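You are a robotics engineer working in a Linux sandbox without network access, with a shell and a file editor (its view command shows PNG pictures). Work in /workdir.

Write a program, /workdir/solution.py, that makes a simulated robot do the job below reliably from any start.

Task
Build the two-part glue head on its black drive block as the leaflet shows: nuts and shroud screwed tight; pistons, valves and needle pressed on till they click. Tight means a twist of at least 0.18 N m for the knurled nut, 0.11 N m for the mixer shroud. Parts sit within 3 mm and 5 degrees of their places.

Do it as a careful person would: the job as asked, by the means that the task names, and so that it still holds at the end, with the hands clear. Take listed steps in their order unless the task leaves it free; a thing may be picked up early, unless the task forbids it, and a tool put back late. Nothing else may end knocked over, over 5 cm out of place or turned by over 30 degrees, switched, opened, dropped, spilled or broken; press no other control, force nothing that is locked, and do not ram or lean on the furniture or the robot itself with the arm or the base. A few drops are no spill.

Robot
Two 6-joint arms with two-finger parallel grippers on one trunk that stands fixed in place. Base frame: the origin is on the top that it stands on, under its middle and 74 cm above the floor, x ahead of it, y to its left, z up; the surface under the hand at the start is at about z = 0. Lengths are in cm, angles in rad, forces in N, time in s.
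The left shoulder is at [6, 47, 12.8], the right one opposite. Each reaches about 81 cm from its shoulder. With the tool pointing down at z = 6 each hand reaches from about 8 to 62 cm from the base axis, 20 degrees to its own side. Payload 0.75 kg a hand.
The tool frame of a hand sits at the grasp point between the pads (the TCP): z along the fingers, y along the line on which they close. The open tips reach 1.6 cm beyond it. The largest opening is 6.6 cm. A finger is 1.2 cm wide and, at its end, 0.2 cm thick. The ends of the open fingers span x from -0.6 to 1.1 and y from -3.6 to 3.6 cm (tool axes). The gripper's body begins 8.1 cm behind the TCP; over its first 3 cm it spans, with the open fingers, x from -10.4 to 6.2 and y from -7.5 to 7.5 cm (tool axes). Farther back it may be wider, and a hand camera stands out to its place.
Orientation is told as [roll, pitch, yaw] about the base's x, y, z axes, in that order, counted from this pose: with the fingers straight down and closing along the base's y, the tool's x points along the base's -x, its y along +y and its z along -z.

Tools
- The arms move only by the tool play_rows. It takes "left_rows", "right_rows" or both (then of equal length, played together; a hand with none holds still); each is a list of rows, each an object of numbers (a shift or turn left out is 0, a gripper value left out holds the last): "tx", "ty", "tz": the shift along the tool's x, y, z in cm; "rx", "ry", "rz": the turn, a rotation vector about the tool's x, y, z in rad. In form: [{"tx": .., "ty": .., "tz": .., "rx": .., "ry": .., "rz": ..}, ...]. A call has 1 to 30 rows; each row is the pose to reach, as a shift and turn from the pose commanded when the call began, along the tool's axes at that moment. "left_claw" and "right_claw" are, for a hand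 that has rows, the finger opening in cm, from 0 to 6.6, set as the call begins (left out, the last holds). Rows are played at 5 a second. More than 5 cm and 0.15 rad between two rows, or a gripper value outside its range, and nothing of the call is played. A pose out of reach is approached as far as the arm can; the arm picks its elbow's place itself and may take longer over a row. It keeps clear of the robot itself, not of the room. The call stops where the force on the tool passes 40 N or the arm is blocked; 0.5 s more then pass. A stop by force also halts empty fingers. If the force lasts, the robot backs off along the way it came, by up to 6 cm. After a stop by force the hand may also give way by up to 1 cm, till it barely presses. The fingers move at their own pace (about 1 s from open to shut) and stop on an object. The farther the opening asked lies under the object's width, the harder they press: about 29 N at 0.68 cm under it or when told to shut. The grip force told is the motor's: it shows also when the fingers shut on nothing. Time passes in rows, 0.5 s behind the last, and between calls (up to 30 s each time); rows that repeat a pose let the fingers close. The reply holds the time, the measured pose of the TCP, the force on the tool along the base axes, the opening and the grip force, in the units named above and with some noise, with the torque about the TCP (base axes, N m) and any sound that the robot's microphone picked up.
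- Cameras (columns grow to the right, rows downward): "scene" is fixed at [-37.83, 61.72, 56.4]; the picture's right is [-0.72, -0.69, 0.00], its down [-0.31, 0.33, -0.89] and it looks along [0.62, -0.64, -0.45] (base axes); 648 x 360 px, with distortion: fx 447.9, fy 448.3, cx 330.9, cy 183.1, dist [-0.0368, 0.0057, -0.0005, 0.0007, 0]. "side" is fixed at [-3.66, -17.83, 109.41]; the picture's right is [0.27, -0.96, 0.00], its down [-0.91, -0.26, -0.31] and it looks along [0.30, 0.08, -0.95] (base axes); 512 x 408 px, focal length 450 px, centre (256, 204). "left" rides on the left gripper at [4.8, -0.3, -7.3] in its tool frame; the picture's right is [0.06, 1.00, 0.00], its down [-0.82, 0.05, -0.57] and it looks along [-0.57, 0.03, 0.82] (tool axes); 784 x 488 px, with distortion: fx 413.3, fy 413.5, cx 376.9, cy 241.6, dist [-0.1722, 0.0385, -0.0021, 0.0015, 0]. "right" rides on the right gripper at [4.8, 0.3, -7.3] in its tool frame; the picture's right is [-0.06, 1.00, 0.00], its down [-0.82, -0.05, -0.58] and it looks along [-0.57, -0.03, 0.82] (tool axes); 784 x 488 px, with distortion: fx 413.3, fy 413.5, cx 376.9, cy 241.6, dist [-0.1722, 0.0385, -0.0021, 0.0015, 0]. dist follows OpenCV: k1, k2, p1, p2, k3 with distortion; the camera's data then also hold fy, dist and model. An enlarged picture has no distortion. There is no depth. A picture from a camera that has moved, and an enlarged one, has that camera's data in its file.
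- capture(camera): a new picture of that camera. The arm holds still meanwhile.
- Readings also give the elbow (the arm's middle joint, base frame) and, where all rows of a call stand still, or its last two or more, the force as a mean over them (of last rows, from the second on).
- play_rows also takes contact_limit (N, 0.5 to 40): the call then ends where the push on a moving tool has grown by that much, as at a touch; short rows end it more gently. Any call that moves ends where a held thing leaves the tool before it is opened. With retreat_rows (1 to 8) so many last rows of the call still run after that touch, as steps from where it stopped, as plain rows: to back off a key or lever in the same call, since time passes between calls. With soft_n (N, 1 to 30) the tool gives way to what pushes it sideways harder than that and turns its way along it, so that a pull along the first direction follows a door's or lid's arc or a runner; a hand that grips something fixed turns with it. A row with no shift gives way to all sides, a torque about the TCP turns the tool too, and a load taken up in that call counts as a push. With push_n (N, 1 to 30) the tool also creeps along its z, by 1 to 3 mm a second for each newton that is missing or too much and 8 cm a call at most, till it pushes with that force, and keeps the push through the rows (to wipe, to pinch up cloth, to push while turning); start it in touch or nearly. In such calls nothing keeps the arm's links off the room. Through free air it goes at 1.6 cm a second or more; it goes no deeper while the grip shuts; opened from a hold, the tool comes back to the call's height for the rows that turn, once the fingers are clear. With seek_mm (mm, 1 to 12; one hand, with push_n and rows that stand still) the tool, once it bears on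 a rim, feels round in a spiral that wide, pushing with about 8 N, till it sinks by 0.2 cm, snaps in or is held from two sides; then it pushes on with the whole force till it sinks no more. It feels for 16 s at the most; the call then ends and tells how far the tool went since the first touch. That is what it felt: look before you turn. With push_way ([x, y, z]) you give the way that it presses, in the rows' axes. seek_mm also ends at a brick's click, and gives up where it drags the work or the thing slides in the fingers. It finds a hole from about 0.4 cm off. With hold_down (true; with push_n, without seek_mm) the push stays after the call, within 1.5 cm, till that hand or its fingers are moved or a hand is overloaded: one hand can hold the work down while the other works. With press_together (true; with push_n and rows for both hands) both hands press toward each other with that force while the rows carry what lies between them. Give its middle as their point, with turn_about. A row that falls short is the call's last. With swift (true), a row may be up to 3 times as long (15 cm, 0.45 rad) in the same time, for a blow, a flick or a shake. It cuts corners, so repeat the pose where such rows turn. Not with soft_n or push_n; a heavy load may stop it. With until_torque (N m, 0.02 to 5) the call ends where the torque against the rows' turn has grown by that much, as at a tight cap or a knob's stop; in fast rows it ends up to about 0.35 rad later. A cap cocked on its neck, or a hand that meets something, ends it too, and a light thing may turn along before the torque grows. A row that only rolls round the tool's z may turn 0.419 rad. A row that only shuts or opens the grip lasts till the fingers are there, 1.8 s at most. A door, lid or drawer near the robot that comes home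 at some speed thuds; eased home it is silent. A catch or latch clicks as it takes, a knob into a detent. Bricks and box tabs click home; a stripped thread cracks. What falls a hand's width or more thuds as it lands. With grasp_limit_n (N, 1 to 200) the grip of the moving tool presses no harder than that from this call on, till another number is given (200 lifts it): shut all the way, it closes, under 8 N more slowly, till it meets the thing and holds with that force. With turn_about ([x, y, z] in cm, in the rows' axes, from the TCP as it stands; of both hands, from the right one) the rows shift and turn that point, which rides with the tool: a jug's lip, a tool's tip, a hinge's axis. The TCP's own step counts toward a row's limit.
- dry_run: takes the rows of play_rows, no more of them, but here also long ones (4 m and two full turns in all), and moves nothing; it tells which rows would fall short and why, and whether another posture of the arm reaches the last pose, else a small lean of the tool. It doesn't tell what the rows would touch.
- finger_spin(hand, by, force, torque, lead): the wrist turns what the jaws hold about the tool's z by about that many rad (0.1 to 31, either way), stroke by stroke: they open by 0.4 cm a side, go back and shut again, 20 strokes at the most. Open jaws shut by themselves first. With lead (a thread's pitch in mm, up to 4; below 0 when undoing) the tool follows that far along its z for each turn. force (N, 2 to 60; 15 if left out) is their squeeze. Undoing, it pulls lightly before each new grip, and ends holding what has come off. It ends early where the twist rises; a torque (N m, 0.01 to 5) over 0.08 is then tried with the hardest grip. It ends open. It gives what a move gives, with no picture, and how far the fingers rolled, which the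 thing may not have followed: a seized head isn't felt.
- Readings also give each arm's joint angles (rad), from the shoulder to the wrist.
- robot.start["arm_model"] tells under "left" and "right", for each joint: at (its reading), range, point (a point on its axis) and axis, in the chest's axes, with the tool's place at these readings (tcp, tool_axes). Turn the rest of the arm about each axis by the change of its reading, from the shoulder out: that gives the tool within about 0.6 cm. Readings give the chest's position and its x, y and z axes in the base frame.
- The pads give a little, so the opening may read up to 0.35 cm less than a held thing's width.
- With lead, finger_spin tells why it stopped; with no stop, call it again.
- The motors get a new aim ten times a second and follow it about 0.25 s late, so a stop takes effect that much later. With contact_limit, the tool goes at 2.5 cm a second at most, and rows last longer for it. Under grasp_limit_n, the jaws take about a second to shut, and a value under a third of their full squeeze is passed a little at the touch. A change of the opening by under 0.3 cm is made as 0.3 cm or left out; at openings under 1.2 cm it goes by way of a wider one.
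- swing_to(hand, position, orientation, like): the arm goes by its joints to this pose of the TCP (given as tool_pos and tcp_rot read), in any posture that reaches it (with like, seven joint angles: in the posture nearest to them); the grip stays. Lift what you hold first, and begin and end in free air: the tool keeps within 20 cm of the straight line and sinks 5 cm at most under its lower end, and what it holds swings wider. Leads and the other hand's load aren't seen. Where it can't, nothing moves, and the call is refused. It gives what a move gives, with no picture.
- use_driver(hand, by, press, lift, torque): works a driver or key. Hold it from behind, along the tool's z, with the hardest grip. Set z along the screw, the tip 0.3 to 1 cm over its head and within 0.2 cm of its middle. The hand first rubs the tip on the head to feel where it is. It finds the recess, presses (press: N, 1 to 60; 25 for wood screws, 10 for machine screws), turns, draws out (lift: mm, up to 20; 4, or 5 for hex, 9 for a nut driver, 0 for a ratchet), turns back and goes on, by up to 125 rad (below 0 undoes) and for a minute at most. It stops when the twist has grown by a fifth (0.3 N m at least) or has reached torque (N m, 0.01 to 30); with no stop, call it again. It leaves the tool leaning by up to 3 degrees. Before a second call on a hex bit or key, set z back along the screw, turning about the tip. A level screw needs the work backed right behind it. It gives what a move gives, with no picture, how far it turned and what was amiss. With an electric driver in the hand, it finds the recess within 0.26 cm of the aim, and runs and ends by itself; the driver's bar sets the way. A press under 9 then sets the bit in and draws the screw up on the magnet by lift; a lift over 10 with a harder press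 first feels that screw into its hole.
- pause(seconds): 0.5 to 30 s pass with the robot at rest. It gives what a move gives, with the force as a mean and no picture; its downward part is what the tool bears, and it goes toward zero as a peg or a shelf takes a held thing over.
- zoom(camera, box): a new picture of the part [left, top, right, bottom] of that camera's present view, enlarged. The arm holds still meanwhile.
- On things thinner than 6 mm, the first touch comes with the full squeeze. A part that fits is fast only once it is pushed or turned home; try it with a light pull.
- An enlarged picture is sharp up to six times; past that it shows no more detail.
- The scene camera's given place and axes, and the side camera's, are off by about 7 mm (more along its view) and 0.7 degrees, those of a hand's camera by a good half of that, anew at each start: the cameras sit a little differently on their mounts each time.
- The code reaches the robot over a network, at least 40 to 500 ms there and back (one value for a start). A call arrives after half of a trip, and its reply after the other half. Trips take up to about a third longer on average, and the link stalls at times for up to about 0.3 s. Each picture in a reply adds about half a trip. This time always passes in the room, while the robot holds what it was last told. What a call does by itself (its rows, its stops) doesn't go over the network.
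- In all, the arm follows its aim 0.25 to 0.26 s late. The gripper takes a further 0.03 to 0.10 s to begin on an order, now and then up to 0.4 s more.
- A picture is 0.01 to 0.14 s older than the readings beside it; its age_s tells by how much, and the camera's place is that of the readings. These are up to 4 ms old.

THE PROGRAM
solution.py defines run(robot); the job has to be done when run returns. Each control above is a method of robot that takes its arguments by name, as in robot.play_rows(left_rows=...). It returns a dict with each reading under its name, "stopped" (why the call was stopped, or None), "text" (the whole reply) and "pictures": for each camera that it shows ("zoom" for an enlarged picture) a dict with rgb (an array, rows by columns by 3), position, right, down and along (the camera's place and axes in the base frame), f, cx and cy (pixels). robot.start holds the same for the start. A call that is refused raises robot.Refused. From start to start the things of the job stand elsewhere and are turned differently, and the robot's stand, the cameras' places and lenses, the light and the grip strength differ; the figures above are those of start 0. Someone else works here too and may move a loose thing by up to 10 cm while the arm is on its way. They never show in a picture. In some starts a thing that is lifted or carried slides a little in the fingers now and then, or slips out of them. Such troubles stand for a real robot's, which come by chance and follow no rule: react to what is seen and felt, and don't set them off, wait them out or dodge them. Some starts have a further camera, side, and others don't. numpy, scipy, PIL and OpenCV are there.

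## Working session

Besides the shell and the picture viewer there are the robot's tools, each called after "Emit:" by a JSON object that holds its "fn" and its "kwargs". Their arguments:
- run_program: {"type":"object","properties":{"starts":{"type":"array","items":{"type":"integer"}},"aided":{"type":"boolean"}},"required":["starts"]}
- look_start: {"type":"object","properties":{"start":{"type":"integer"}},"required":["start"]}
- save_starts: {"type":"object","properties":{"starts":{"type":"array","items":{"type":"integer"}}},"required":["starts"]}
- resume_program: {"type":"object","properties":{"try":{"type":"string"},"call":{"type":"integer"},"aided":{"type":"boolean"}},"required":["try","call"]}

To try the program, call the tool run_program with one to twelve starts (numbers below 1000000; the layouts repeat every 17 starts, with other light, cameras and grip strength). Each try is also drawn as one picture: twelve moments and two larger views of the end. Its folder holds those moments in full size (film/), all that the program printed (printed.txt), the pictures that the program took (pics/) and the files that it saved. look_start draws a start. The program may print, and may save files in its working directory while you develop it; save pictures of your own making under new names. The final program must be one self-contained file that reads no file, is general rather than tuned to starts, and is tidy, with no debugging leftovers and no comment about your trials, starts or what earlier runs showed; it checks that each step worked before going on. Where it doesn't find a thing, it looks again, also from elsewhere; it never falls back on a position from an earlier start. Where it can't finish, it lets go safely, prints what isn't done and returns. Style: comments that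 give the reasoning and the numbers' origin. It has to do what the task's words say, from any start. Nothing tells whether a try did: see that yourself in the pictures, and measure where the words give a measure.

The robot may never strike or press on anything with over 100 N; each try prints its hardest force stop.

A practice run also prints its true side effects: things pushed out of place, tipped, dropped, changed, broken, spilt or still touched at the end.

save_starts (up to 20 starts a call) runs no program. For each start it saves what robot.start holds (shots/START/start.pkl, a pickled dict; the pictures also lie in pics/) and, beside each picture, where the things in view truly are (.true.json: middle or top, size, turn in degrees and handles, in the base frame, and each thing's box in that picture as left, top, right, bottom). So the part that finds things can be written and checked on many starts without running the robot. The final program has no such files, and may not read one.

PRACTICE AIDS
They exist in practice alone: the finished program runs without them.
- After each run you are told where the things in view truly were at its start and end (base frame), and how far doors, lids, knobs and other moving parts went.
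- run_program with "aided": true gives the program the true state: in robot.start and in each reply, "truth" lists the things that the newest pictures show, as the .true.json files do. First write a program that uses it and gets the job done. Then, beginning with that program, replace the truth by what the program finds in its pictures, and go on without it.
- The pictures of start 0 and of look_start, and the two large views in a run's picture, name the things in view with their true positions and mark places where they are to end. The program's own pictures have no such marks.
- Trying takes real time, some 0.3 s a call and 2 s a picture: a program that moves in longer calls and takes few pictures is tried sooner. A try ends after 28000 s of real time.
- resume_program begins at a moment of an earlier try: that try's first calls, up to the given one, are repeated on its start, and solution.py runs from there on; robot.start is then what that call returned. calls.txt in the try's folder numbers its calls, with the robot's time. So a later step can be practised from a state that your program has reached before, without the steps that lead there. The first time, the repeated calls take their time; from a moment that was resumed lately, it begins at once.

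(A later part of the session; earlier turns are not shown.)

```bash
cd /workdir && cat src/55_fit.py src/30_things.py
```

```text
# ---------------------------------------------------------------- measuring a thing

class Fit:
    """Lays a thing's edges onto those in the pictures.

    The thing may shift along, and turn about, the axes of `frame`; `play` is how far it is expected to,
    for each of the six.  Gives the pose, the share of its edges that were found (quality), how much
    of them was in view (amount), and how well the six are then known (information).
    """

    def __init__(self, thing, views, frame, play, others=(), starts=16):
        self.thing, self.frame, self.play = thing, frame, np.array(play, float)
        self.pose, self.quality, self.amount, self.information = thing.pose, 0., 0., np.zeros((6, 6))
        self.others = [other for other in others if other is not thing]
        u = np.random.default_rng(0).normal(size=(starts, 6)) * (np.arange(starts) > 0)[:, None]
        at = np.zeros(6)
        # Edges draw the model from ever less far.  The first round is run from many places at once.
        for reach, shares in (2.8, (.45, .35, .25, .18, .12, .08, .05, 0)), (.4, (.1, .05, 0, 0)), (0, (0, 0, 0)):
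            seen = [found for view in views for found in self.sample(view, at, reach)]
            if not seen:
                return
            J, weight, offsets, strength = (np.concatenate(column) for column in zip(*seen))
            for share in shares:
                blur = np.hypot(share * np.linalg.norm(J, axis=1), 1.)
                apart = offsets - ((u - at) @ J.T)[..., None]
                pull = strength * np.exp(-.5 * (apart / blur[:, None]) ** 2)
                total = pull.sum(2)
                trust = weight / (total + .15) / blur ** 2
                information = np.einsum('si,ij,ik->sjk', trust * total, J, J, optimize=True)
                drawn = (trust * (pull * apart).sum(2)) @ J - u
                u = u + np.linalg.solve(information + np.eye(6), drawn[..., None])[..., 0]
            found = np.minimum(total, 1) @ weight
            best = np.argmax(found - .25 * (u ** 2).sum(1))
            at, u = u[best], u[[best]]
        self.pose, self.amount, self.quality = self.moved(at), weight.sum(), found[0] / weight.sum()
        self.motion, self.information = at * self.play, information[0] / np.outer(self.play, self.play)

    def moved(self, u):
        step = u * self.play
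        return self.frame @ pose(step[..., :3], turn(step[..., 3:])) @ inverse(self.frame) @ self.thing.pose

    def sample(self, view, u, reach):
        """For the edge samples that a view shows: how they move with u, their weights, and the edges near."""
        T, eye, kind = self.moved(u), view.pose[:3, 3], self.thing.kind
        points, steps, weight = kind.edges(carry(inverse(T), eye))
        seen = np.flatnonzero(view.shows(carry(T, points)))
        for other in [Thing(kind, T)] + self.others:
            sight = unit(carry(T, Z * kind.height / 2) - eye)
            if len(seen) and np.linalg.norm(np.cross(other.middle - eye, sight)) < kind.radius + other.kind.radius:
                to_other = inverse(other.pose)
                seen = seen[~other.kind.hides(carry(to_other, eye), carry(to_other @ T, points[seen]))]
        if len(seen) < 5:
            return []
        points, steps, weight = points[seen], steps[seen], weight[seen]
        pixels = view.pixels(carry(T, points))
        along = (view.pixels(carry(T, points + steps * .1)) - pixels) * 10
        normals = unit(along[:, ::-1] * [1, -1])
        J = ((view.pixels(carry(self.moved(u + .01 * np.eye(6)), points)) - pixels) * normals).sum(2).T * 100
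        # Samples less than 8 pixels apart tell much the same.
        weight = weight * np.minimum(np.linalg.norm(along, axis=1) / 8, 1)
        span = int(min(reach * np.linalg.norm(J, axis=1).max(), 45)) + 4
        return [(J, weight, *view.edge_peaks(pixels, normals, span))]
# ---------------------------------------------------------------- the things
# Sizes were measured from close pictures.  Each part has its origin under its middle and its z axis
# pointing up as it is built in.  The block and the manifold have their long side along y.

MAT, PALE, DARK, BLUE, RED, ORANGE, YELLOW, GREEN, UNKNOWN = range(9)


def circle(centre, r):
    """Samples round a level circle: their places, the step from one to the next, and the way outward."""
    count = 32 if r > .5 else 12
    out = about(2, (np.arange(count) + .5) * 2 * np.pi / count)[:, :, 0]
    return centre + r * out, np.cross(Z, out) * 2 * np.pi * r / count, out


def rectangle(centre, u, v):
    """The same for the rectangle with the half sides u and v, leaving out its corners."""
    sides = []
    for across, along in (u, v), (-u, v), (v, u), (-v, u):
        length = np.linalg.norm(along)
        share = np.linspace(-1, 1, min(4 + int(4 * length), 40))[:, None] * max(1 - .5 / length, .7)
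        sides.append(np.broadcast_arrays(centre + across + share * along, (share[1] - share[0]) * along, unit(across)))
    return np.concatenate(sides, axis=1)


def edge(samples, below, above):
    """Edge samples with the normals of the two faces that meet there, each given as (outward, upward)."""
    points, steps, out = samples
    return np.stack([points, steps, below[0] * out + below[1] * Z, above[0] * out + above[1] * Z], 1)


def hole(x, y, z, r, facing=1):
    return edge(circle([x, y, z], r), (0, facing), (0, facing))


def flat_edge(samples, normal):
    """Edge samples of something printed on a flat face."""
    return np.stack(np.broadcast_arrays(*samples[:2], normal, normal), 1)


def bands(r, *heights):
    return [edge(circle(Z * z, r), (1, 0), (1, 0)) for z in heights]


class Kind:
    """A shape, made of lathed bodies (x, y, [(radius, z), ...]) and boxes (half x, half y, z0, z1, chamfer).

    paint: from the bottom up, (up to this z, its colours, colours that it may also show).
    labels: the square letters A (centre, normal, half side); each has a B across the middle.
    hold, width: the height at which the fingers take it, and its width there.
    lying: on its side, the height of its middle and how far its top end points down.
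    fussy: how much it minds being pressed home by a leaning hand.
    flips: whether it can come to stand upside down, and is then the wrong way up.
    """

    def __init__(self, name, lathes=(), boxes=(), paint=(), marks=(), labels=(), hold=0., width=0., lying=None,
                 fussy=0., flips=False):
        self.name, self.boxes, self.paint, self.hold, self.width = name, boxes, paint, hold, width
        self.fussy, self.flips = fussy, flips
        self.lying_height, self.slant = lying or (width / 2, 0.)
        self.lathes = [(np.array([x, y, 0.]), np.array(profile, float)) for x, y, profile in lathes]
        # For collisions everything is a prism: centre, half sizes, radius of its upright edges.
        self.prisms = [([0, 0, (z0 + z1) / 2], [hx, hy, (z1 - z0) / 2], 0) for hx, hy, z0, z1, _ in boxes]
        edges, cones = list(marks), []
        for hx, hy, z0, z1, c in boxes:
            edges += [edge(rectangle(Z * z, X * (hx - less), Y * (hy - less)), *faces) for z, less, faces in (
                (z0, 0, [(0, -1), (1, 0)]), (z1 - c, 0, [(1, 0), (.7, .7)]), (z1, c, [(.7, .7), (0, 1)]))]
        for centre, profile in self.lathes:
            closed = np.r_[profile[:1] * [0, 1], profile, profile[-1:] * [0, 1]]
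            normals = unit(np.diff(closed, axis=0)[:, ::-1] * [1, -1])
            edges += [edge(circle(centre + Z * z, r), *normals[i:i + 2]) for i, (r, z) in enumerate(profile)]
            for (r0, z0), (r1, z1) in zip(profile, profile[1:]):
                if z1 - z0 > .25:
                    r = max(r0, r1)
                    self.prisms.append((centre + Z * (z0 + z1) / 2, [r, r, (z1 - z0) / 2], r))
                    cones.append([*centre[:2], r0, z0, r1, z1])
        self.labels = []
        for centre, normal, half in labels:
            for sign in 1, -1:
                frame = rectangle(np.array(centre) * [1, sign, 1], Y * half, np.cross(normal, Y) * half)
                edges.append(flat_edge(frame, normal))
                self.labels.append((frame[0] - .25 * half * frame[2], normal, sign))
        self.rims, self.cones = np.concatenate(edges), np.reshape(cones, (-1, 6))
        self.foot = 2 * max(self.prisms[0][1][:2])
        self.height = max(centre[2] + half[2] for centre, half, _ in self.prisms)
        self.radius = np.linalg.norm(self.rims[:, 0] - Z * self.height / 2, axis=1).max()

    def coat(self, height):
        """Its colours at a height, and those that it may also show there."""
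        return next((list(own), list(allowed)) for top, own, allowed in self.paint if height <= top)

    def balls(self):
        """Balls (x, y, z, radius) that roughly fill it, for while it is carried."""
        balls = []
        for centre, half, _ in self.prisms:
            r = min(half[:2])
            for y in np.linspace(r - half[1], half[1] - r, 1 + int(2 * (half[1] - r) / 1.5)):
                for z in np.linspace(-1, 1, 3) * max(half[2] - .7 * r, 0):
                    balls.append([centre[0], centre[1] + y, centre[2] + z, min(r, half[2] + .3 * r)])
        return np.unique(balls, axis=0)

    def edges(self, eye):
        """Edge samples that face the eye: places, steps, and weights, which are halved inside the outline."""
        facing = np.einsum('ik,ijk->ij', unit(eye - self.rims[:, 0]), self.rims[:, 2:])
        seen = facing.max(1) > .12
        found = [(self.rims[seen, 0], self.rims[seen, 1], np.where(facing[seen].min(1) < 0, 1, .5))]
        for x, y, r0, z0, r1, z1 in self.cones:   # the two lines along which the eye grazes a cone
            cosine = (r0 + (r1 - r0) * (eye[2] - z0) / (z1 - z0)) / np.hypot(eye[0] - x, eye[1] - y)
            count = 3 + int(3 * (z1 - z0))
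            for sign in (1, -1) * int(abs(cosine) < 1):
                out = about(2, np.arctan2(eye[1] - y, eye[0] - x) + sign * np.arccos(cosine))[:, 0]
                step = (out * (r1 - r0) + Z * (z1 - z0)) / count
                found.append(([x, y, z0] + out * r0 + np.outer(np.arange(count) + .5, step),
                              np.tile(step, (count, 1)), np.ones(count)))
        return [np.concatenate(column) for column in zip(*found)]

    def hides(self, eye, points):
        """Which points it hides from the eye; its own surface doesn't count."""
        ray = points - eye
        ray[np.abs(ray) < 1e-9] = 1e-9
        x, y, r0, z0, r1, z1 = self.cones.T[:, :, None]
        ends = (np.array([z0 + .01, z1 - .01]) - eye[2]) / ray[:, 2]
        first, last = np.maximum(ends.min(0), 0), np.minimum(ends.max(0), 1)
        nearest = ((x - eye[0]) * ray[:, 0] + (y - eye[1]) * ray[:, 1]) / (ray[:, :2] ** 2).sum(1)
        at = eye + np.array([first, last, np.clip(nearest, first, last)])[..., None] * ray
        within = np.hypot(at[..., 0] - x, at[..., 1] - y) < r0 + (r1 - r0) * (at[..., 2] - z0) / (z1 - z0) - .03
        hidden = (within & (first < last)).any((0, 1))
        for hx, hy, z0, z1, c in self.boxes:
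            c = c / 2 + .03
            ends = (np.array([[[c - hx, c - hy, z0 + .01]], [[hx - c, hy - c, z1 - c]]]) - eye) / ray
            hidden |= np.maximum(ends.min(0).max(1), 0) < np.minimum(ends.max(0).min(1), 1)
        return hidden


def turned(name, profile, **more):
    return Kind(name, [(0, 0, profile)], **more)


def barrel(name, r, colour):
    return turned(name, [(r, 0), (r, 4.94), (r - .06, 5)], paint=[(5, [colour], [DARK])], hold=3.5, width=2 * r,
                  marks=bands(r, .7, 4.4) + [hole(0, 0, 5, r - .26), hole(0, 0, 0, r - .26, -1)])


def piston(name, r, bore):
    return turned(name, [(r, 0), (r, 1.62), (r - .18, 1.8)], paint=[(1.8, [PALE], [DARK])], hold=1., width=2 * r,
                  marks=bands(r, .39, .59, 1.19, 1.4) + [hole(0, 0, 0, bore, -1)], flips=True)


TIE_ROD = [(.6, 3.4), (.6, 8.4), (.4, 8.4), (.4, 9.9), (.29, 9.9), (.29, 11.5), (.2, 11.6)]
BLOCK = Kind('drive block',
             [(0, 6.4, TIE_ROD), (0, -6.4, TIE_ROD),
              (0, 2.1, [(.75, 3.4), (.75, 4.6), (.35, 4.6), (.35, 5.48), (.23, 5.6)]),
              (0, -2.1, [(.65, 3.4), (.65, 4.6), (.25, 4.6), (.25, 5.48), (.13, 5.6)])],
             [(4.2, 9.4, 0, .8, .1), (2.5, 7.6, .8, 3.4, .15)],
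             paint=[(.9, [PALE], [DARK]), (3.5, [DARK], []), (12, [PALE, DARK], [MAT])], hold=3.2,
             marks=[hole(x, y, 1.03, .17) for x in (-3.4, 3.4) for y in (-8.6, 8.6)], labels=[([-2.5, 2, 2], -X, .65)])
PISTONS = LARGE_PISTON, SMALL_PISTON = piston('large piston', 1.36, .37), piston('small piston', .96, .27)
RESIN_BARREL, HARDENER_BARREL = barrel('resin barrel', 1.8, BLUE), barrel('hardener barrel', 1.4, RED)
OUTLET = [(1.28, 2.5), (1.28, 4.23), (.89, 4.23), (.89, 5.06), (.4, 5.06), (.4, 5.85), (.25, 6)]
MANIFOLD = Kind('manifold', [(0, 0, OUTLET)], [(2, 7.6, .5, 2.5, .08)],
                paint=[(6, [PALE], [DARK, BLUE, RED])], hold=1.5, width=4.,
                marks=[hole(0, sign * y, 2.5, r) for y, r in ((2.9, .81), (6.4, .43)) for sign in (1, -1)],
                labels=[([-1.2, 4.5, 2.5], Z, .5), ([-2, 2.1, 1.47], -X, .7)])
NUT = turned('knurled nut', [(.74, 0), (.74, .88), (1.25, .88), (1.25, 2.06)], paint=[(2.1, [YELLOW], [DARK, ORANGE])],
             marks=[hole(0, 0, 2.06, .32), hole(0, 0, 0, .32, -1)], hold=1.5, width=2.5, lying=(1.05, -.5),
             flips=True)
VALVE = turned('check valve', [(.6, 0), (.68, .08), (.68, 1.85), (.75, 1.85), (.75, 2.8), (.7, 2.86)],
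               paint=[(1.85, [PALE, DARK], [MAT]), (2.9, [ORANGE], [RED, YELLOW, DARK])],
               marks=bands(.68, .28, .44, .72, .88) + [hole(0, 0, 2.86, .29)], hold=2.4, width=1.5, lying=(.73, -.038),
               fussy=14., flips=True)
MIXER = turned('mixer tube', [(.86, 0), (.86, 1.12), (.52, 1.54), (.52, 5.9), (.47, 6), (.28, 6), (.28, 6.68)],
               paint=[(6.7, [PALE], [DARK, GREEN])], hold=3.6, width=1.04, lying=(.7, .071))
SHROUD = turned('mixer shroud', [(1.34, 0), (1.34, 2.4), (1.06, 2.4), (1.06, 5.6)], paint=[(5.6, [DARK], [PALE])],
                marks=[hole(0, 0, 5.6, .61), hole(0, 0, 0, 1.14, -1)], hold=3.9, width=2.12, lying=(1.3, .087),
                flips=True)
NEEDLE = turned('dosing needle', [(.6, 0), (.6, 1.29), (.2, 1.74), (.06, 1.74), (.06, 2.7)],
                paint=[(1.74, [GREEN], [DARK]), (2.7, [PALE], [MAT, DARK])], hold=.75, width=1.2)
PEG_BOARD = Kind('peg board', boxes=[(2.8, 8.5, 0, .75, .08)], paint=[(2, [PALE], [DARK])], hold=.6)
# Its pegs hardly show, but are in the way.
PEG_BOARD.prisms += [([0, y, 1.2], [r, r, .5], r) for y, r in ((0, .95), (5.6, .35), (-5.6, .35))]
# The leaflet's frame lies in its sheet: origin in the middle of its lower edge, z up the slope.
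LEAFLET = Kind('leaflet', boxes=[(.2, 21, 0, 32.3, 0)], paint=[(33, [PALE], range(DARK, UNKNOWN))], hold=2.,
               marks=[flat_edge(rectangle([-.2, 0, 16.15], Y * 21, Z * 16.15), -X)], lying=(13.24, -.96))
STAND = Kind('stand of an arm, with its clamp',
             [(0, 0, [(10.5, 0), (10.5, .7), (7, .7), (7, 18)]), (-15.5, 0, [(6.5, 0), (6.5, 2)])])
# The robot refuses to bring a hand into these, round its post and its stands; mapped with dry_run.
POST = turned('post', [(5.9, 0), (5.9, 5.6), (3.6, 5.6), (3.6, 14)])
KEEP_OUT = turned('zone round a stand', [(7, 0), (7, 18)])
KEEP_OUT.prisms = [([2.55, 0, 6.9], [8.4, 9.75, 3.45], 7.3)]
STANDS = np.array([[6, 47, 0], [6, -47, 0]])


class Thing:
    def __init__(self, kind, where, margin=.25):
        self.kind, self.pose = kind, where
        self.margin = margin   # how far off its place may be, sideways
        self.home = False      # whether it is built in for good
        self.turned = 0.       # how far it has been screwed
        self.troubles = 0      # how often the present work on it has gone wrong
        self.pushes = 0        # how often it has been pushed since it was put in

    @property
    def middle(self):
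        return carry(self.pose, Z * self.kind.height / 2)


# A nut lies either aslant on both its ends, or level on its rim alone.
STANDING, LYING, UPSIDE_DOWN, ON_RIM = range(4)


def resting(kind, place, heading, attitude):
    """The pose of a thing that rests on the table with its middle over a place."""
    tilt, height = {STANDING: (0, kind.height / 2), LYING: (np.pi / 2 + kind.slant, kind.lying_height),
                    UPSIDE_DOWN: (np.pi, kind.height / 2), ON_RIM: (np.pi / 2, kind.width / 2)}[attitude]
    R = about(2, heading) @ about(1, tilt)
    return pose(np.r_[place, height] - R[:, 2] * kind.height / 2, R)


def is_lying(where):
    return abs(where[2, 2]) < .85


def is_upright(where):
    return where[2, 2] >= .85
```

```bash
cd /workdir && cat src/80_job.py; cat src/40_grasps.py
```

```text
# ---------------------------------------------------------------- the job

class Step:
    """One part's seat in the block's frame, and how deep it goes in after the first touch (entry).

    stays: from this height down it stands by itself, and can be pushed home from above.
    rest: how high it sits before it is screwed down by so many turns, with the pads at the height
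    turn_at, to at least this torque.
    """

    def __init__(self, kind, y, z, entry, clicks=False, stays=0., rest=0., turns=0., turn_at=0., torque=0.):
        self.kind, self.seat, self.entry, self.clicks, self.stays = kind, pose([0, y, z]), entry, clicks, stays
        self.rest, self.turns, self.turn_at, self.torque = rest, turns, turn_at, torque
        self.forces = (9, 12, 15, 18, 21, 24, 27) if clicks else (7,) if turns else (7, 11, 15)
        self.part = None


def leaflet_steps():
    """The steps in the leaflet's order, with the large piston and the blue barrel on side A."""
    return [Step(LARGE_PISTON, 2.1, 4.6, 1., True, .3), Step(SMALL_PISTON, -2.1, 4.6, 1., True, .3),
            Step(RESIN_BARREL, 2.1, 3.4, 3.), Step(HARDENER_BARREL, -2.1, 3.4, 3.), Step(MANIFOLD, 0, 7.9, 3.2),
            *[Step(NUT, y, 10.4, 1.2, rest=.6, turns=6.1, turn_at=1.1, torque=.18) for y in (6.4, -6.4)],
            *[Step(VALVE, y, 9.2, 1.2, True, .65) for y in (2.9, -2.9)],
            Step(MIXER, 0, 12.96, .94), Step(SHROUD, 0, 12.13, 7.6, rest=.5, turns=3., turn_at=3.2, torque=.11),
            Step(NEEDLE, 0, 18.8, .9, True)]


MAX_TROUBLES = 9   # with one part, before the job is given up


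class Job:
    def __init__(self, robot):
        self.cell, self.steps = Cell(robot), leaflet_steps()
        self.why = 'it does not stay where it is put'   # the last trouble

    def seat(self, step):
        return self.cell.block.pose @ step.seat

    def entered(self, step):
        """Whether a part is in or on its seat, though perhaps not home."""
        T = inverse(self.seat(step)) @ step.part.pose
        return np.hypot(*T[:2, 3]) < .4 and T[2, 2] > .98 and -.5 < T[2, 3] < step.entry + .3

    def parts(self):
        return [step.part for step in self.steps]

    def built_before(self, step):
        return [Thing(other.kind, self.seat(other)) for other in self.steps[:self.steps.index(step)]]

    def make_way(self, step):
        """Moves a part to a free place if it would be hard to get at once the steps before it are done."""
        cell, built = self.cell, self.built_before(step)
        then, bare = (Station(cell.arms, cell.room(*self.parts(), also=things), proper_grasps(step.kind), step.kind,
                              step.part.pose).costs.min() for things in (built, []))
        return then < min(bare + 3, 8) or self.move(step, cell.room(step.part, also=built))

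    def clear_round(self, step):
        """Moves away the nearest loose part that may keep the hands from this one."""
        def distance(other):
            return np.linalg.norm(other.part.middle - step.part.middle) - other.kind.radius

        for other in sorted(self.steps[self.steps.index(step) + 1:], key=distance):
            later = self.cell.room(other.part, also=self.built_before(other))
            if distance(other) < 9 and self.persist(other, lambda: self.move(other, later), 1):
                return

    def move(self, step, later=None):
        """Takes a part one leg towards its seat, or to a stopover that is free `later`.  Tells whether it did."""
        cell, part = self.cell, step.part
        plan = Carry(cell.arms, cell.room(part), part.kind, part.pose, self.seat(step), step.entry + HOVER, later,
                     whim=min(.5 * part.troubles, 2))
        log('plan', part, plan)  # DEV
        if np.isinf(plan.cost):
            if not later:
                self.clear_round(step)
                for thing in cell.things:
                    if thing.kind is LEAFLET and Room([thing]).distance(part.middle) < 2:
                        thing.margin /= 4   # a brush does it no harm
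            raise Lost('no hand can take it')
        if self.entered(step):
            plan.lift = max(plan.lift, step.entry + HOVER)
        hand = Hand(cell, part, plan)
        try:
            if not hand.take():
                return False
            if plan.to_seat:
                self.feed(hand, step)
            else:
                hand.set_down(plan.goal, plan.rise)
            return True
        except Trouble:
            if hand.held is None:
                raise
            if hand.holds():
                hand.put_back()
                raise
            part.pose = hand.arm.tool() @ hand.held
            hand.arm.slide(shifted(hand.arm.tool(), 2 * Z))
            raise Lost('it slipped out of the fingers')

    def feed(self, hand, step):
        """Tries a few times to insert the part that a hand holds, measuring anew each time."""
        manifold = next(part for part in self.parts() if part.kind is MANIFOLD)
        anchor = manifold if manifold.home and step.kind is not NUT else self.cell.block
        for attempt in range(4):
            try:
                return hand.insert(step, anchor)
            except Trouble as why:
                log('trouble', why)  # DEV
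                if not hand.holds():
                    raise
                height = (hand.arm.tool() @ hand.held)[2, 3] - hand.plan.goal[2, 3]
                if height < step.entry + .8:
                    hand.arm.relax()
                    hand.arm.slide(shifted(hand.arm.tool(), Z * (step.entry + HOVER - height)))
                elif attempt:
                    raise
        raise Trouble('it does not go in')

    def check(self, step):
        """Sees whether a part that has no click or thread to tell it has gone all the way down."""
        cell, part = self.cell, step.part
        views = [cell.picture(min(cell.arms, key=lambda arm: np.linalg.norm(arm.tool()[:3, 3] - part.middle)))]
        fit = on_seat(cell, part, views)
        if not fit or abs(fit.motion[2]) > .2:
            fit = on_seat(cell, part, views + [cell.look_at(part.middle, (17, 23), whim=2.)])
        if not fit:
            raise Lost('it is not on its seat')
        part.home = fit.pose[2, 3] < self.seat(step)[2, 3] + .25
        if not part.home:
            part.pose = fit.pose
            raise Trouble('it stands too high')

    def locate(self, step):
        """Finds a part again.  If it was last at its seat it may well be in it."""
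        cell, part, seat = self.cell, step.part, self.seat(step)
        near = part.middle
        if np.linalg.norm((near - seat[:3, 3])[:2]) < 2:
            views = [cell.look_at(carry(seat, Z * part.kind.height), (17, 23), whim=3.) for _ in range(2)]
            if not self.entered(step):
                part.pose = shifted(seat, Z * max(step.rest, .4 * step.clicks))
            fit, tipped = on_seat(cell, part, views, .5), cocked(cell, part, seat @ pose(Z * step.entry), views)
            if tipped.quality > (fit.quality + .1 if fit else GOOD_FIT + .05):
                part.pose, part.turned = tipped.pose, 0.
                return
            if fit:
                part.pose = shifted(part.pose, Z * fit.motion[2])
                return
        part.turned = 0.
        cell.find_again(part, near)

    def advance(self, step):
        """Does what a part needs next.  Tells whether it is home."""
        part = step.part
        if part.home:
            return True
        if self.entered(step) and step.turns:
            Screwing(self.cell, part, step).run()
        elif self.entered(step) and step.stays and part.pushes < 2:
            part.pushes += 1
            push_home(self.cell, part)
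        elif self.move(step) and self.entered(step):
            part.pushes = 0
            if not step.turns and not step.clicks:
                self.check(step)
        return part.home

    def persist(self, step, action, patience):
        """Repeats an action till it tells that it is finished, finding its part again if need be.  Tells if it is."""
        step.part.troubles, lost = 0, False
        for _ in range(8 + 3 * patience):
            try:
                if lost:
                    self.locate(step)
                    lost = False
                if action():
                    return True
            except Trouble as why:
                log('trouble', why)  # DEV
                step.part.troubles, lost, self.why = step.part.troubles + 1, lost or isinstance(why, Lost), why
                if step.part.troubles > patience:
                    break
        return False

    def build(self):
        cell = self.cell
        cell.survey()
        for step in self.steps:   # of two parts that are alike, the one farther left goes to the left seat
            step.part = max((thing for thing in cell.known(*self.parts()) if thing.kind is step.kind),
                            key=lambda thing: thing.middle[1])
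        log('surveyed', self)  # DEV
        for step in self.steps[1:]:
            self.persist(step, lambda: self.make_way(step), 3)
        for step in self.steps:
            if not self.persist(step, lambda: self.advance(step), MAX_TROUBLES):
                raise Trouble(f'{step.kind.name}: {self.why}')
            step.part.pose = self.seat(step)
            log('done', self, step)  # DEV


def run(robot):
    job = Job(robot)
    try:
        job.build()
    except Trouble as why:
        print(f'Stopped: {why}.')
        print('Not done:', ', '.join(step.kind.name for step in job.steps if not (step.part and step.part.home)))
    for arm in job.cell.arms:
        try:
            job.cell.park(arm)
        except Trouble as why:
            print(f'The {arm.side} hand is not parked: {why}.')
# ---------------------------------------------------------------- choosing grasps
# The fingers close across a part's axis, and the hand may lean against that axis by any angle.  A
# lying part is taken with a slanted hand, which is slanted the other way once the part is upright.

LEANS = np.radians([0, 12, 24, 35, 45, 55, 68, 90, 112, 125, 140, 180,
                    -12, -24, -35, -45, -55, -68, -90, -112, -125, -140])
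SPARE = .7   # the least by which the fingers open wider than the part


class Grasp:
    """A way to hold a part: the tool's pose in the part's frame, and what speaks against it."""

    def __init__(self, frame, hold, pinch, width, cost, makeshift=False):
        R = frame @ TOOL_DOWN
        self.pose = pose(Z * hold - R @ pinch, R)
        self.hold, self.width, self.cost, self.makeshift = hold, width, cost, makeshift


def proper_grasps(kind):
    """The grasps in which a part can be built in."""
    if kind is MANIFOLD:   # by its sides, or from anywhere by its round boss
        holds = ([(heading, kind.hold, kind.width, 0) for heading in (np.pi / 2, -np.pi / 2)]
                 + [(heading, 3.5, 2.56, 1.5) for heading in np.arange(0, 6.28, np.pi / 6)])
    else:
        holds = [(0, kind.hold, kind.width, 0)]
    # The part's axis passes through the middle of the pads, or nearer their tips if it lies low.
    # With a positive lean the camera is above the hand at the seat, and sees more.
    return [Grasp(about(2, heading) @ about(1, lean), hold, [across, 0, along], width,
                  cost + more + abs(np.sin(lean)) + .4 * (lean < 0))
            for heading, hold, width, cost in holds for across, along, more in ((.2, .9, 0), (.3, 1.2, .5))
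            for lean in LEANS if kind is not MANIFOLD or abs(lean) < 1]


def overturning_grasps(kind):
    """Grasps by the foot of a part that stands upside down, which only serve to move it or lay it down."""
    width = max(kind.foot, kind.width)   # leaning pads reach down to its wider end
    return [Grasp(about(1, np.pi - lean), .55, [.2, 0, 1], width, 1, True) for lean in LEANS if abs(lean) < 1.3]


def makeshift_grasps(arms, room, kind, where):
    """Grasps that only take a lying part out of a tight corner: off its middle, askew or by its ends.

    They are found by drawing many at random, and again near the best of those.
    """
    first, last = (.4, .9) if kind is NEEDLE else (.5, kind.height - .4)
    by_ends = kind is not NEEDLE and kind.height + SPARE < OPEN

    def grasp(draw):
        hold, skew, lean, across, along, side, way = draw
        hold, skew, width = first + hold * (last - first), skew - .5, max(kind.width, kind.foot)
        if by_ends and way > .7:
            hold, skew, width = kind.height / 2, skew / 2 + np.pi / 2, kind.height
        frame = about(0, skew) @ about(1, (.6 + 1.95 * lean) * (1 if side > .5 else -1))
        askew = min(abs(skew), abs(skew - np.pi / 2))
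        return Grasp(frame, hold, [.65 * across - .05, 0, 1 + .35 * along], width + 1.6 * askew, 1 + 2 * askew, True)

    draws = CHANCE.random((400, 7))
    for spread in .15, .08, .04, 0:
        grasps = [grasp(draw) for draw in draws]
        costs = Station(arms, room, grasps, kind, where, least=-3).costs.min(0) + [g.cost for g in grasps]
        best = np.argsort(costs)[:15]
        draws = np.r_[draws[best], np.clip(np.repeat(draws[best], 12, 0) + CHANCE.normal(0, spread, (180, 7)), 0, 1)]
    return [grasps[i] for i in best]


def rolls_of(kind, where, step):
    """The poses of a part that look the same, as far as a grasp can make use of them, and their costs."""
    if kind is MANIFOLD:
        angles = costs = np.zeros(1)
    elif is_lying(where):   # the fingers have to close nearly level
        slopes = np.tile([0, .15, -.15, .3, -.3], 2)
        angles, costs = np.arctan2(where[2, 1], where[2, 0]) + np.repeat([0, np.pi], 5) + slopes, 3 * np.abs(slopes)
    else:
        angles = np.arange(0, 6.28, step)
        costs = 0 * angles
    return where @ pose(rotation=about(2, angles)), costs


def reach_costs(arm, room, tools, openings, rise, least):
    """What speaks against coming down to each tool pose from `rise` above; inf if it can't be done."""
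    costs = np.full(len(tools), np.inf)
    good = np.flatnonzero(tools[:, 2, 2] < -.3)
    q = arm.solve(np.array([tools[good], *way_up(tools[good], rise / 2), way_up(tools[good], rise)[-1]]))
    joints = joint_room(q).min(0)
    fine = (joints > 0) & (np.nan_to_num(np.abs(np.diff(q, axis=0))).max((0, 2), initial=0) < .6)
    if fine.any():
        good, q, joints = good[fine], q[:, fine], joints[fine]
        clear = np.min([room.clearance(arm, level, openings[good]) for level in q]
                       + [room.clearance(arm, q[0], openings[good] - SPARE)], axis=0)
        # Near the stretched arm and the straight wrist, small steps of the tool are large ones of the joints.
        awkward = (np.maximum(1 - joints / .06, 0) + np.maximum(1 - q[0, :, 2], 0) * 2
                   + np.maximum(.6 - q[0, :, 4], 0) * 2 + np.abs(q[0, :, 3]) * .15 + np.abs(q[0, :, 5]) * .05)
        tight = .5 / (np.maximum(clear, 0) + .15) - 40 * np.minimum(clear, 0)
        costs[good] = np.where(clear > least, awkward + tight, np.inf)
    return costs


class Station:
    """A pose at which a part is taken or left.  For each arm and grasp: its cost, and how the part is rolled.

    A clearance just under nothing only eats into the margins, and is let pass as a last resort.
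    whim adds chance costs of up to that size, by which the hand comes from another side.
    """

    def __init__(self, arms, room, grasps, kind, where, rise=0., step=.2, least=-.15, whim=0.):
        self.pose = where
        # High enough for the fingertips to clear the part's highest point.
        self.rise = max(rise, 2.2 + max(where[2, 2] * (end - kind.hold) for end in (0, kind.height))
                        + kind.width / 2 * is_lying(where))
        rolls, slopes = rolls_of(kind, where, step)
        usable = [i for i, grasp in enumerate(grasps) if not (grasp.makeshift and is_upright(where))]
        tools = np.concatenate([rolls @ grasps[i].pose for i in usable])
        openings = np.repeat([grasps[i].width + SPARE for i in usable], len(rolls))
        costs = np.full((len(arms), len(grasps), len(rolls)), np.inf)
        costs[:, usable] = np.reshape([reach_costs(arm, room, tools, openings, self.rise, least) for arm in arms],
                                      (len(arms), -1, len(rolls))) + slopes
        costs += whim / 2 * (CHANCE.random((len(arms), len(grasps), 1)) + CHANCE.random((len(arms), 1, len(rolls))))
        self.costs, self.rolled = costs.min(2), rolls[costs.argmin(2)]


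def stopovers(room, kind, attitude):
    """Free places on the table at which a part can change hands or be taken anew."""
    lying = attitude in (LYING, ON_RIM)
    grid = np.array([[x, y, .6] for x in np.arange(13, 40., 1.5) for y in np.arange(-39, 39.1, 1.5)])
    size = 7.6 if kind is MANIFOLD else max(kind.height * lying, kind.width) / 2
    spare = room.distance(grid, 14.) - size
    best = {np.argmax(np.minimum(spare, 6) - .2 * np.linalg.norm(grid[:, :2] - wish, axis=1))
            for wish in ([24, 15], [24, -15], [31, 0], [24, 30], [24, -30])}
    return [resting(kind, grid[i, :2], heading, attitude) for i in best if spare[i] > 1.5
            for heading in (np.arange(0, 6.28, np.pi / 3) if lying or kind is MANIFOLD else [0])]


class Carry:
    """The first leg of the cheapest way that takes a part from where it is to its seat.

    Setting it down on the way costs as much as a quite awkward grasp, and more if it is laid down, as
    it may roll.  If the seat isn't ready yet, `later` is the room as it will be by then, and the part
    only goes to a stopover.
    """

    def __init__(self, arms, room, kind, where, seat, rise, later=None, whim=0.):
        grasps = proper_grasps(kind)
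        layovers = [(None, 0), (STANDING, 4.)]
        if kind is not MANIFOLD or is_lying(where):
            layovers.append((ON_RIM if kind is NUT else LYING, 6.))
        if not is_lying(where) and not is_upright(where):
            grasps += overturning_grasps(kind)
            layovers.append((UPSIDE_DOWN, 6.))
        start = Station(arms, room, grasps, kind, where, whim=whim)
        if is_lying(where) and kind is not MANIFOLD and start.costs.min() > 4:
            grasps += makeshift_grasps(arms, room, kind, where)
            start = Station(arms, room, grasps, kind, where, whim=whim)
        stations, tolls = [start, Station(arms, later or room, grasps, kind, seat, rise, whim=whim)], [0, 0]
        stations[1].costs += kind.fussy * np.hypot(*np.array([grasp.pose[2, :2] for grasp in grasps]).T)
        for attitude, toll in layovers:
            if attitude is not None:
                more = [Station(arms, later or room, grasps, kind, place, step=.4)
                        for place in stopovers(later or room, kind, attitude)]
                stations, tolls = stations + more, tolls + [toll] * len(more)
            costs = np.array([station.costs for station in stations])
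            legs = (costs[:, None] + costs + [grasp.cost for grasp in grasps]).reshape(len(costs), len(costs), -1)
            lengths = legs.min(2) + np.array(tolls)
            lengths[:, 0] = np.inf
            totals = lengths[0] + dijkstra(lengths.T, indices=1)
            if later:
                totals[1] = np.inf
            to = totals.argmin()
            if totals[to] < 7 + toll or np.isinf(start.costs).all():
                break
        arm, grasp = np.unravel_index(legs[0, to].argmin(), start.costs.shape)
        self.cost, self.arm, self.grasp, self.to_seat = totals[to], arms[arm], grasps[grasp], to == 1
        self.start, self.goal = start.rolled[arm, grasp], stations[to].rolled[arm, grasp]
        self.lift, self.rise = start.rise, stations[to].rise
        self.c = start.costs[arm, grasp], stations[to].costs[arm, grasp]  # DEV
```

```bash
cd /workdir && cat dev/ev.py; cat dev/needle.py; cat exp/dev.py; cat exp/valves.py
```

```text
"""offline access to a run's events and pictures"""
from sv import *
import os
KINDS.update({k.name:k for k in(BLOCK,POST,STAND)}); KINDS['stand of an arm']=STAND
class Run:
    def __init__(s,name):
        s.d=glob.glob(f'/workdir/runs/{name}')[0]; s.E,s.calls=pickle.load(open(s.d+'/events.pkl','rb'))
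        fs=sorted((f for f in glob.glob(s.d+'/pics/*.png') if not os.path.basename(f).startswith('000')),key=lambda f:int(os.path.basename(f).split('_')[0]))
        s.files=dict(zip([i+1 for i,c in enumerate(s.calls) if c[0] in('capture','zoom')],fs))
    def event(s,n,what=None): return [e for e in s.E if e[1]['n']==n and e[0]!='creep' and (what is None or e[0]==what)][-1]
    def view(s,n,cal=None):
        st=s.event(n)[1]; c=st if cal is None else [e[1] for e in s.E if e[1].get('side')==st['side'] and e[1]['n']>=cal][0]
        a=mkarms(0)[st['side']]; a.true=Chain(a.side); a.true.offsets,a.true.upper,a.true.fore,a.true.shoulder=c['true']; a.mount=c['mount']
        v=loadview(a,s.files[n],st['opening']); v.things=[Thing(KINDS[k],p) for k,p in st['things']]; v.truth=st['truth']; return v
    def show(s,n,k=1,what=None,box=None,key='pose'):
        v=s.view(n); T=[Thing(KINDS[e[2]['kind']],e[2][key]) for e in s.E if e[1]['n']==n and e[0] not in('picture','creep') and (what is None or e[0]==what)]
        im=draw(v,T,k=k); cv2.putText(im,str(n),(5,20),0,.7,(255,0,255),2)
        return im if box is None else im[int(box[1]*k):int(box[3]*k),int(box[0]*k):int(box[2]*k)]
if __name__=='__main__':
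    r=Run(sys.argv[1]); mont([r.show(int(n)) for n in sys.argv[4:]],'/tmp/a.png',int(sys.argv[2]),float(sys.argv[3]))
import glob,re,sys,numpy as np
np.set_printoptions(precision=2,suppress=True)
rows=[]
for f in sorted(sum((glob.glob('/workdir/runs/%s/log.txt'%p) for p in sys.argv[1].split()),[])):
    L=open(f).read().split('\n')
    I=[i for i,l in enumerate(L) if 'PLAN '+sys.argv[2] in l and l.endswith('seat')]
    for i in I:
        seg=[]
        for l in L[i+1:]:
            if ' PLAN ' in l: break
            seg.append(l)
        h=[l for l in seg if 'in hand' in l]; a=[l for l in seg if 'anchor' in l]
        if not a: continue
        g=lambda l:(float(re.search(r'q ([\d.]+)',l)[1]),int(re.search(r' a (\d+)',l)[1]),[np.array(x.split(),float) for x in re.findall(r'\[(.*?)\]',l)])
        lean=int(re.search(r'lean (-?\d+)',L[i])[1]); T=[l.split("'")[-2][3:] for l in seg if 'TROUBLE' in l]
        rows.append((lean,f.split('/')[-2],h[0].split()[0],g(h[0]),g(a[0]),T))
rows.sort(key=lambda r:r[0])
import itertools
for lean,G in itertools.groupby(rows,lambda r:r[0]):
    G=list(G); E=np.array([r[3][2][2] for r in G if len(r[3][2])>2]); 
    print('lean',lean,len(G),'troubles',sum(bool(r[5]) for r in G),'anchor ok',sum(r[4][0]>.35 for r in G),'err',np.median(E,0),'lat 50/90',np.percentile(np.hypot(*E[:,:2].T),[50,90]))
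    for r in G:
        if r[5] or lean<0 and len(sys.argv)>3: print('    ',r[1],r[2],'q',r[3][0],r[3][2][0],r[3][2][1],r[3][2][2:] ,'anchor',r[4][:2],r[5][:2],len(r[5]))
# development logging (appended to the program while developing)
import sys,time,traceback,pickle,os
np.set_printoptions(precision=2,suppress=True,linewidth=220)
class Rec:
    def __init__(s,robot): s.r=robot; s.start=robot.start; s.Refused=robot.Refused; s.n=0; s.truth=[]; s.clock=0; s.calls=[]
    def __getattr__(s,name):
        def f(**k):
            r=getattr(s.r,name)(**k); s.n+=1; s.clock=r.get('clock',s.clock)
            if name in('capture','zoom'): s.truth=r.get('truth') or []; s.npic=s.n
            s.calls.append((name,k,{a:b for a,b in r.items() if a not in('pictures','truth','text')}))
            x=[l[:110] for l in r['text'].split('\n') if 'heard' in l or 'stopped' in l or 'out of reach' in l]
            if x and 'torque grew' not in x[0]: out('   !',*x)
            return r
        return f
LOG=None; REC=None; JOB=None; EVENTS=[]; SUMMARY=[]
def out(*a):
    print(REC.n if REC else 0,*a,file=LOG,flush=True)
def aligned():
    B=JOB.cell.block.pose; b=B[:2,3]; N=np.array([min((14.5,19.5,24.5),key=lambda x:abs(x-b[0])),min((-8,-3,2,7),key=lambda y:abs(y-b[1])),0]); return B@pose(-N)
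def truth_of(kind,where):
    t=[o for o in REC.truth if o['name']==kind.name]
    if not t or JOB.cell.block is None: return None,None
    m=Thing(kind,where).middle; A=aligned(); o=min(t,key=lambda o:np.linalg.norm(carry(A,o['centre'])-m)); return m-carry(A,o['centre']),o
def versus(kind,where):
    e,o=truth_of(kind,where)
    return '' if o is None else 'err %s tilt %.0f/%s'%(e,np.degrees(np.arccos(where[2,2])),o['tilt'])
def state(view):
    a=view.arm; return dict(n=view.n,side=a.side,q=view.q,opening=view.opening,true=(a.true.offsets,a.true.upper,a.true.fore,a.true.shoulder),mount=a.mount,things=[(t.kind.name,t.pose) for t in JOB.cell.things],truth=view.truth)
def lean_of(G): return np.degrees(np.arccos(-G[2,2]))*np.sign(G[2,0]+1e-9)
def log(what,*a):
    if what=='picture':
        arm,view=a; view.n=REC.n; view.truth=REC.truth; d=gap(arm.tool(view.q),arm.tool()); EVENTS.append(('picture',state(view),d))
    elif what in('first','cal'): out(what,a[0] and 'q %.2f a %.0f'%(a[0].quality,a[0].amount))
    elif what=='recal': out(what,len(a[0]),np.percentile(a[0],[50,90,100]))
    elif what=='find': out(what,a[0].name,'; '.join('%s z%.1f c%.2f q%.2f s%.2f'%(Thing(a[0],f.pose).middle[:2],f.pose[2,2],f.colour,f.quality,f.score) for f in a[1][:2]))
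    elif what=='surveyed': out('surveyed at',REC.clock,'block',a[0].cell.block.pose[:2,3],'cpu %.0f'%time.process_time())
    elif what=='plan':
        part,c=a; out('PLAN',part.kind.name,part.middle,c.arm.side,'lean %.0f'%lean_of(c.grasp.pose),'*'*c.grasp.makeshift,'cost %.1f (%.1f %.1f)'%(c.cost,*c.c),'seat' if c.to_seat else ('stand' if c.goal[2,2]>.7 else 'lay',c.goal[:2,3]))
    elif what in('before','in hand','anchor','flipped','seated'):
        part,fit,view=a; m=getattr(fit,'motion',np.zeros(6)); col=getattr(fit,'colour',None)
        out(' ',what,'q %.2f a %.0f'%(fit.quality,fit.amount),m[:3],np.degrees(m[3:]).round(1),versus(part.kind,fit.pose),'' if col is None else 'c %.2f'%col)
        EVENTS.append((what,state(view),dict(kind=part.kind.name,prior=fit.thing.pose,pose=fit.pose,frame=fit.frame,play=fit.play,quality=fit.quality,others=[(t.kind.name,t.pose) for t in fit.others])))
    elif what=='gripped': part,arm,tool=a; out('  gripped',arm.opening,gap(arm.tool(),tool)[:3],'B %.0f'%arm.bearing())
    elif what in('stroke','twist'): part,arm,tool,x=a; out('   ',what,'%.2f tw %.2f'%(x,-arm.torque@arm.tool()[:3,2]),-arm.miss(tool,Z)[:3],arm.opening)
    elif what=='creep': EVENTS.append(('creep',dict(n=REC.n),(a[1],a[0].bearing(),a[0].bias.copy())))
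    elif what=='trouble': out('TROUBLE',repr(a[0])); SUMMARY.append('%d:%s'%(REC.n,str(a[0])[:28]))
    elif what=='done': out('DONE',a[1].kind.name,REC.clock)
    elif len(a)==4 and isinstance(a[1],Arm):
        part,arm,goal,foot=a; m=-arm.miss(goal,foot); out('   ',what,m[:3],np.degrees(m[3:5]).round(1),'B %.0f'%arm.bearing(),arm.opening,'CLICK'*arm.clicked)
    else: out(what,*a)
_run,_Job=run,Job
class Job(_Job):
    def __init__(s,robot):
        global JOB; JOB=s; _Job.__init__(s,robot)
def run(robot):
    global LOG,REC
    LOG=open('log.txt','w'); REC=Rec(robot)
    try: _run(REC)
    except Exception: traceback.print_exc(file=LOG); SUMMARY.append(traceback.format_exc()[-200:])
    finally:
        pickle.dump((EVENTS,REC.calls),open('events.pkl','wb')); LOG.flush()
        print('done',sum(bool(p and p.home) for p in JOB.parts()),'calls',REC.n,'cpu %.0f'%time.process_time(),'|'.join(SUMMARY)[:400])
# experiment: manifold and valves only; the first press on a valve is spoiled by a sideways error
_steps=leaflet_steps
def _build(self):
    cell=self.cell; cell.survey()
    for step in self.steps:
        step.part=max((t for t in cell.known(*self.parts()) if t.kind is step.kind),key=lambda t:t.middle[1])
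    log('surveyed',self)
    for step in self.steps:
        if step.kind in(MANIFOLD,NUT,VALVE):
            if not self.persist(step,lambda:self.advance(step),MAX_TROUBLES): raise Trouble(f'{step.kind.name}: {self.why}')
            step.part.pose=self.seat(step); log('done',self,step)
_Job.build=_build
_insert=Hand.insert; _press=Arm.press; _SPOIL=[0]
_SEEN=[]
def _ins(self,step,anchor):
    if self.part.kind is VALVE and self.part not in _SEEN:
        _SEEN.append(self.part); _SPOIL[0]=(.24,.5)[len(_SEEN)-1]
        if len(_SEEN)==2: VALVE.fussy=0
    try: return _insert(self,step,anchor)
    finally: _SPOIL[0]=0; VALVE.fussy=14.
def _pr(self,force,goal,point,rows=3):
    if _SPOIL[0]:
        d=_SPOIL[0]*unit((self.tool()[:3,3]-self.true.shoulder[:3,3])*[1,1,0]); _SPOIL[0]=0; self.bias[:3]-=d; out('SPOIL',-d)
    return _press(self,force,goal,point,rows)
Hand.insert=_ins; Arm.press=_pr
```

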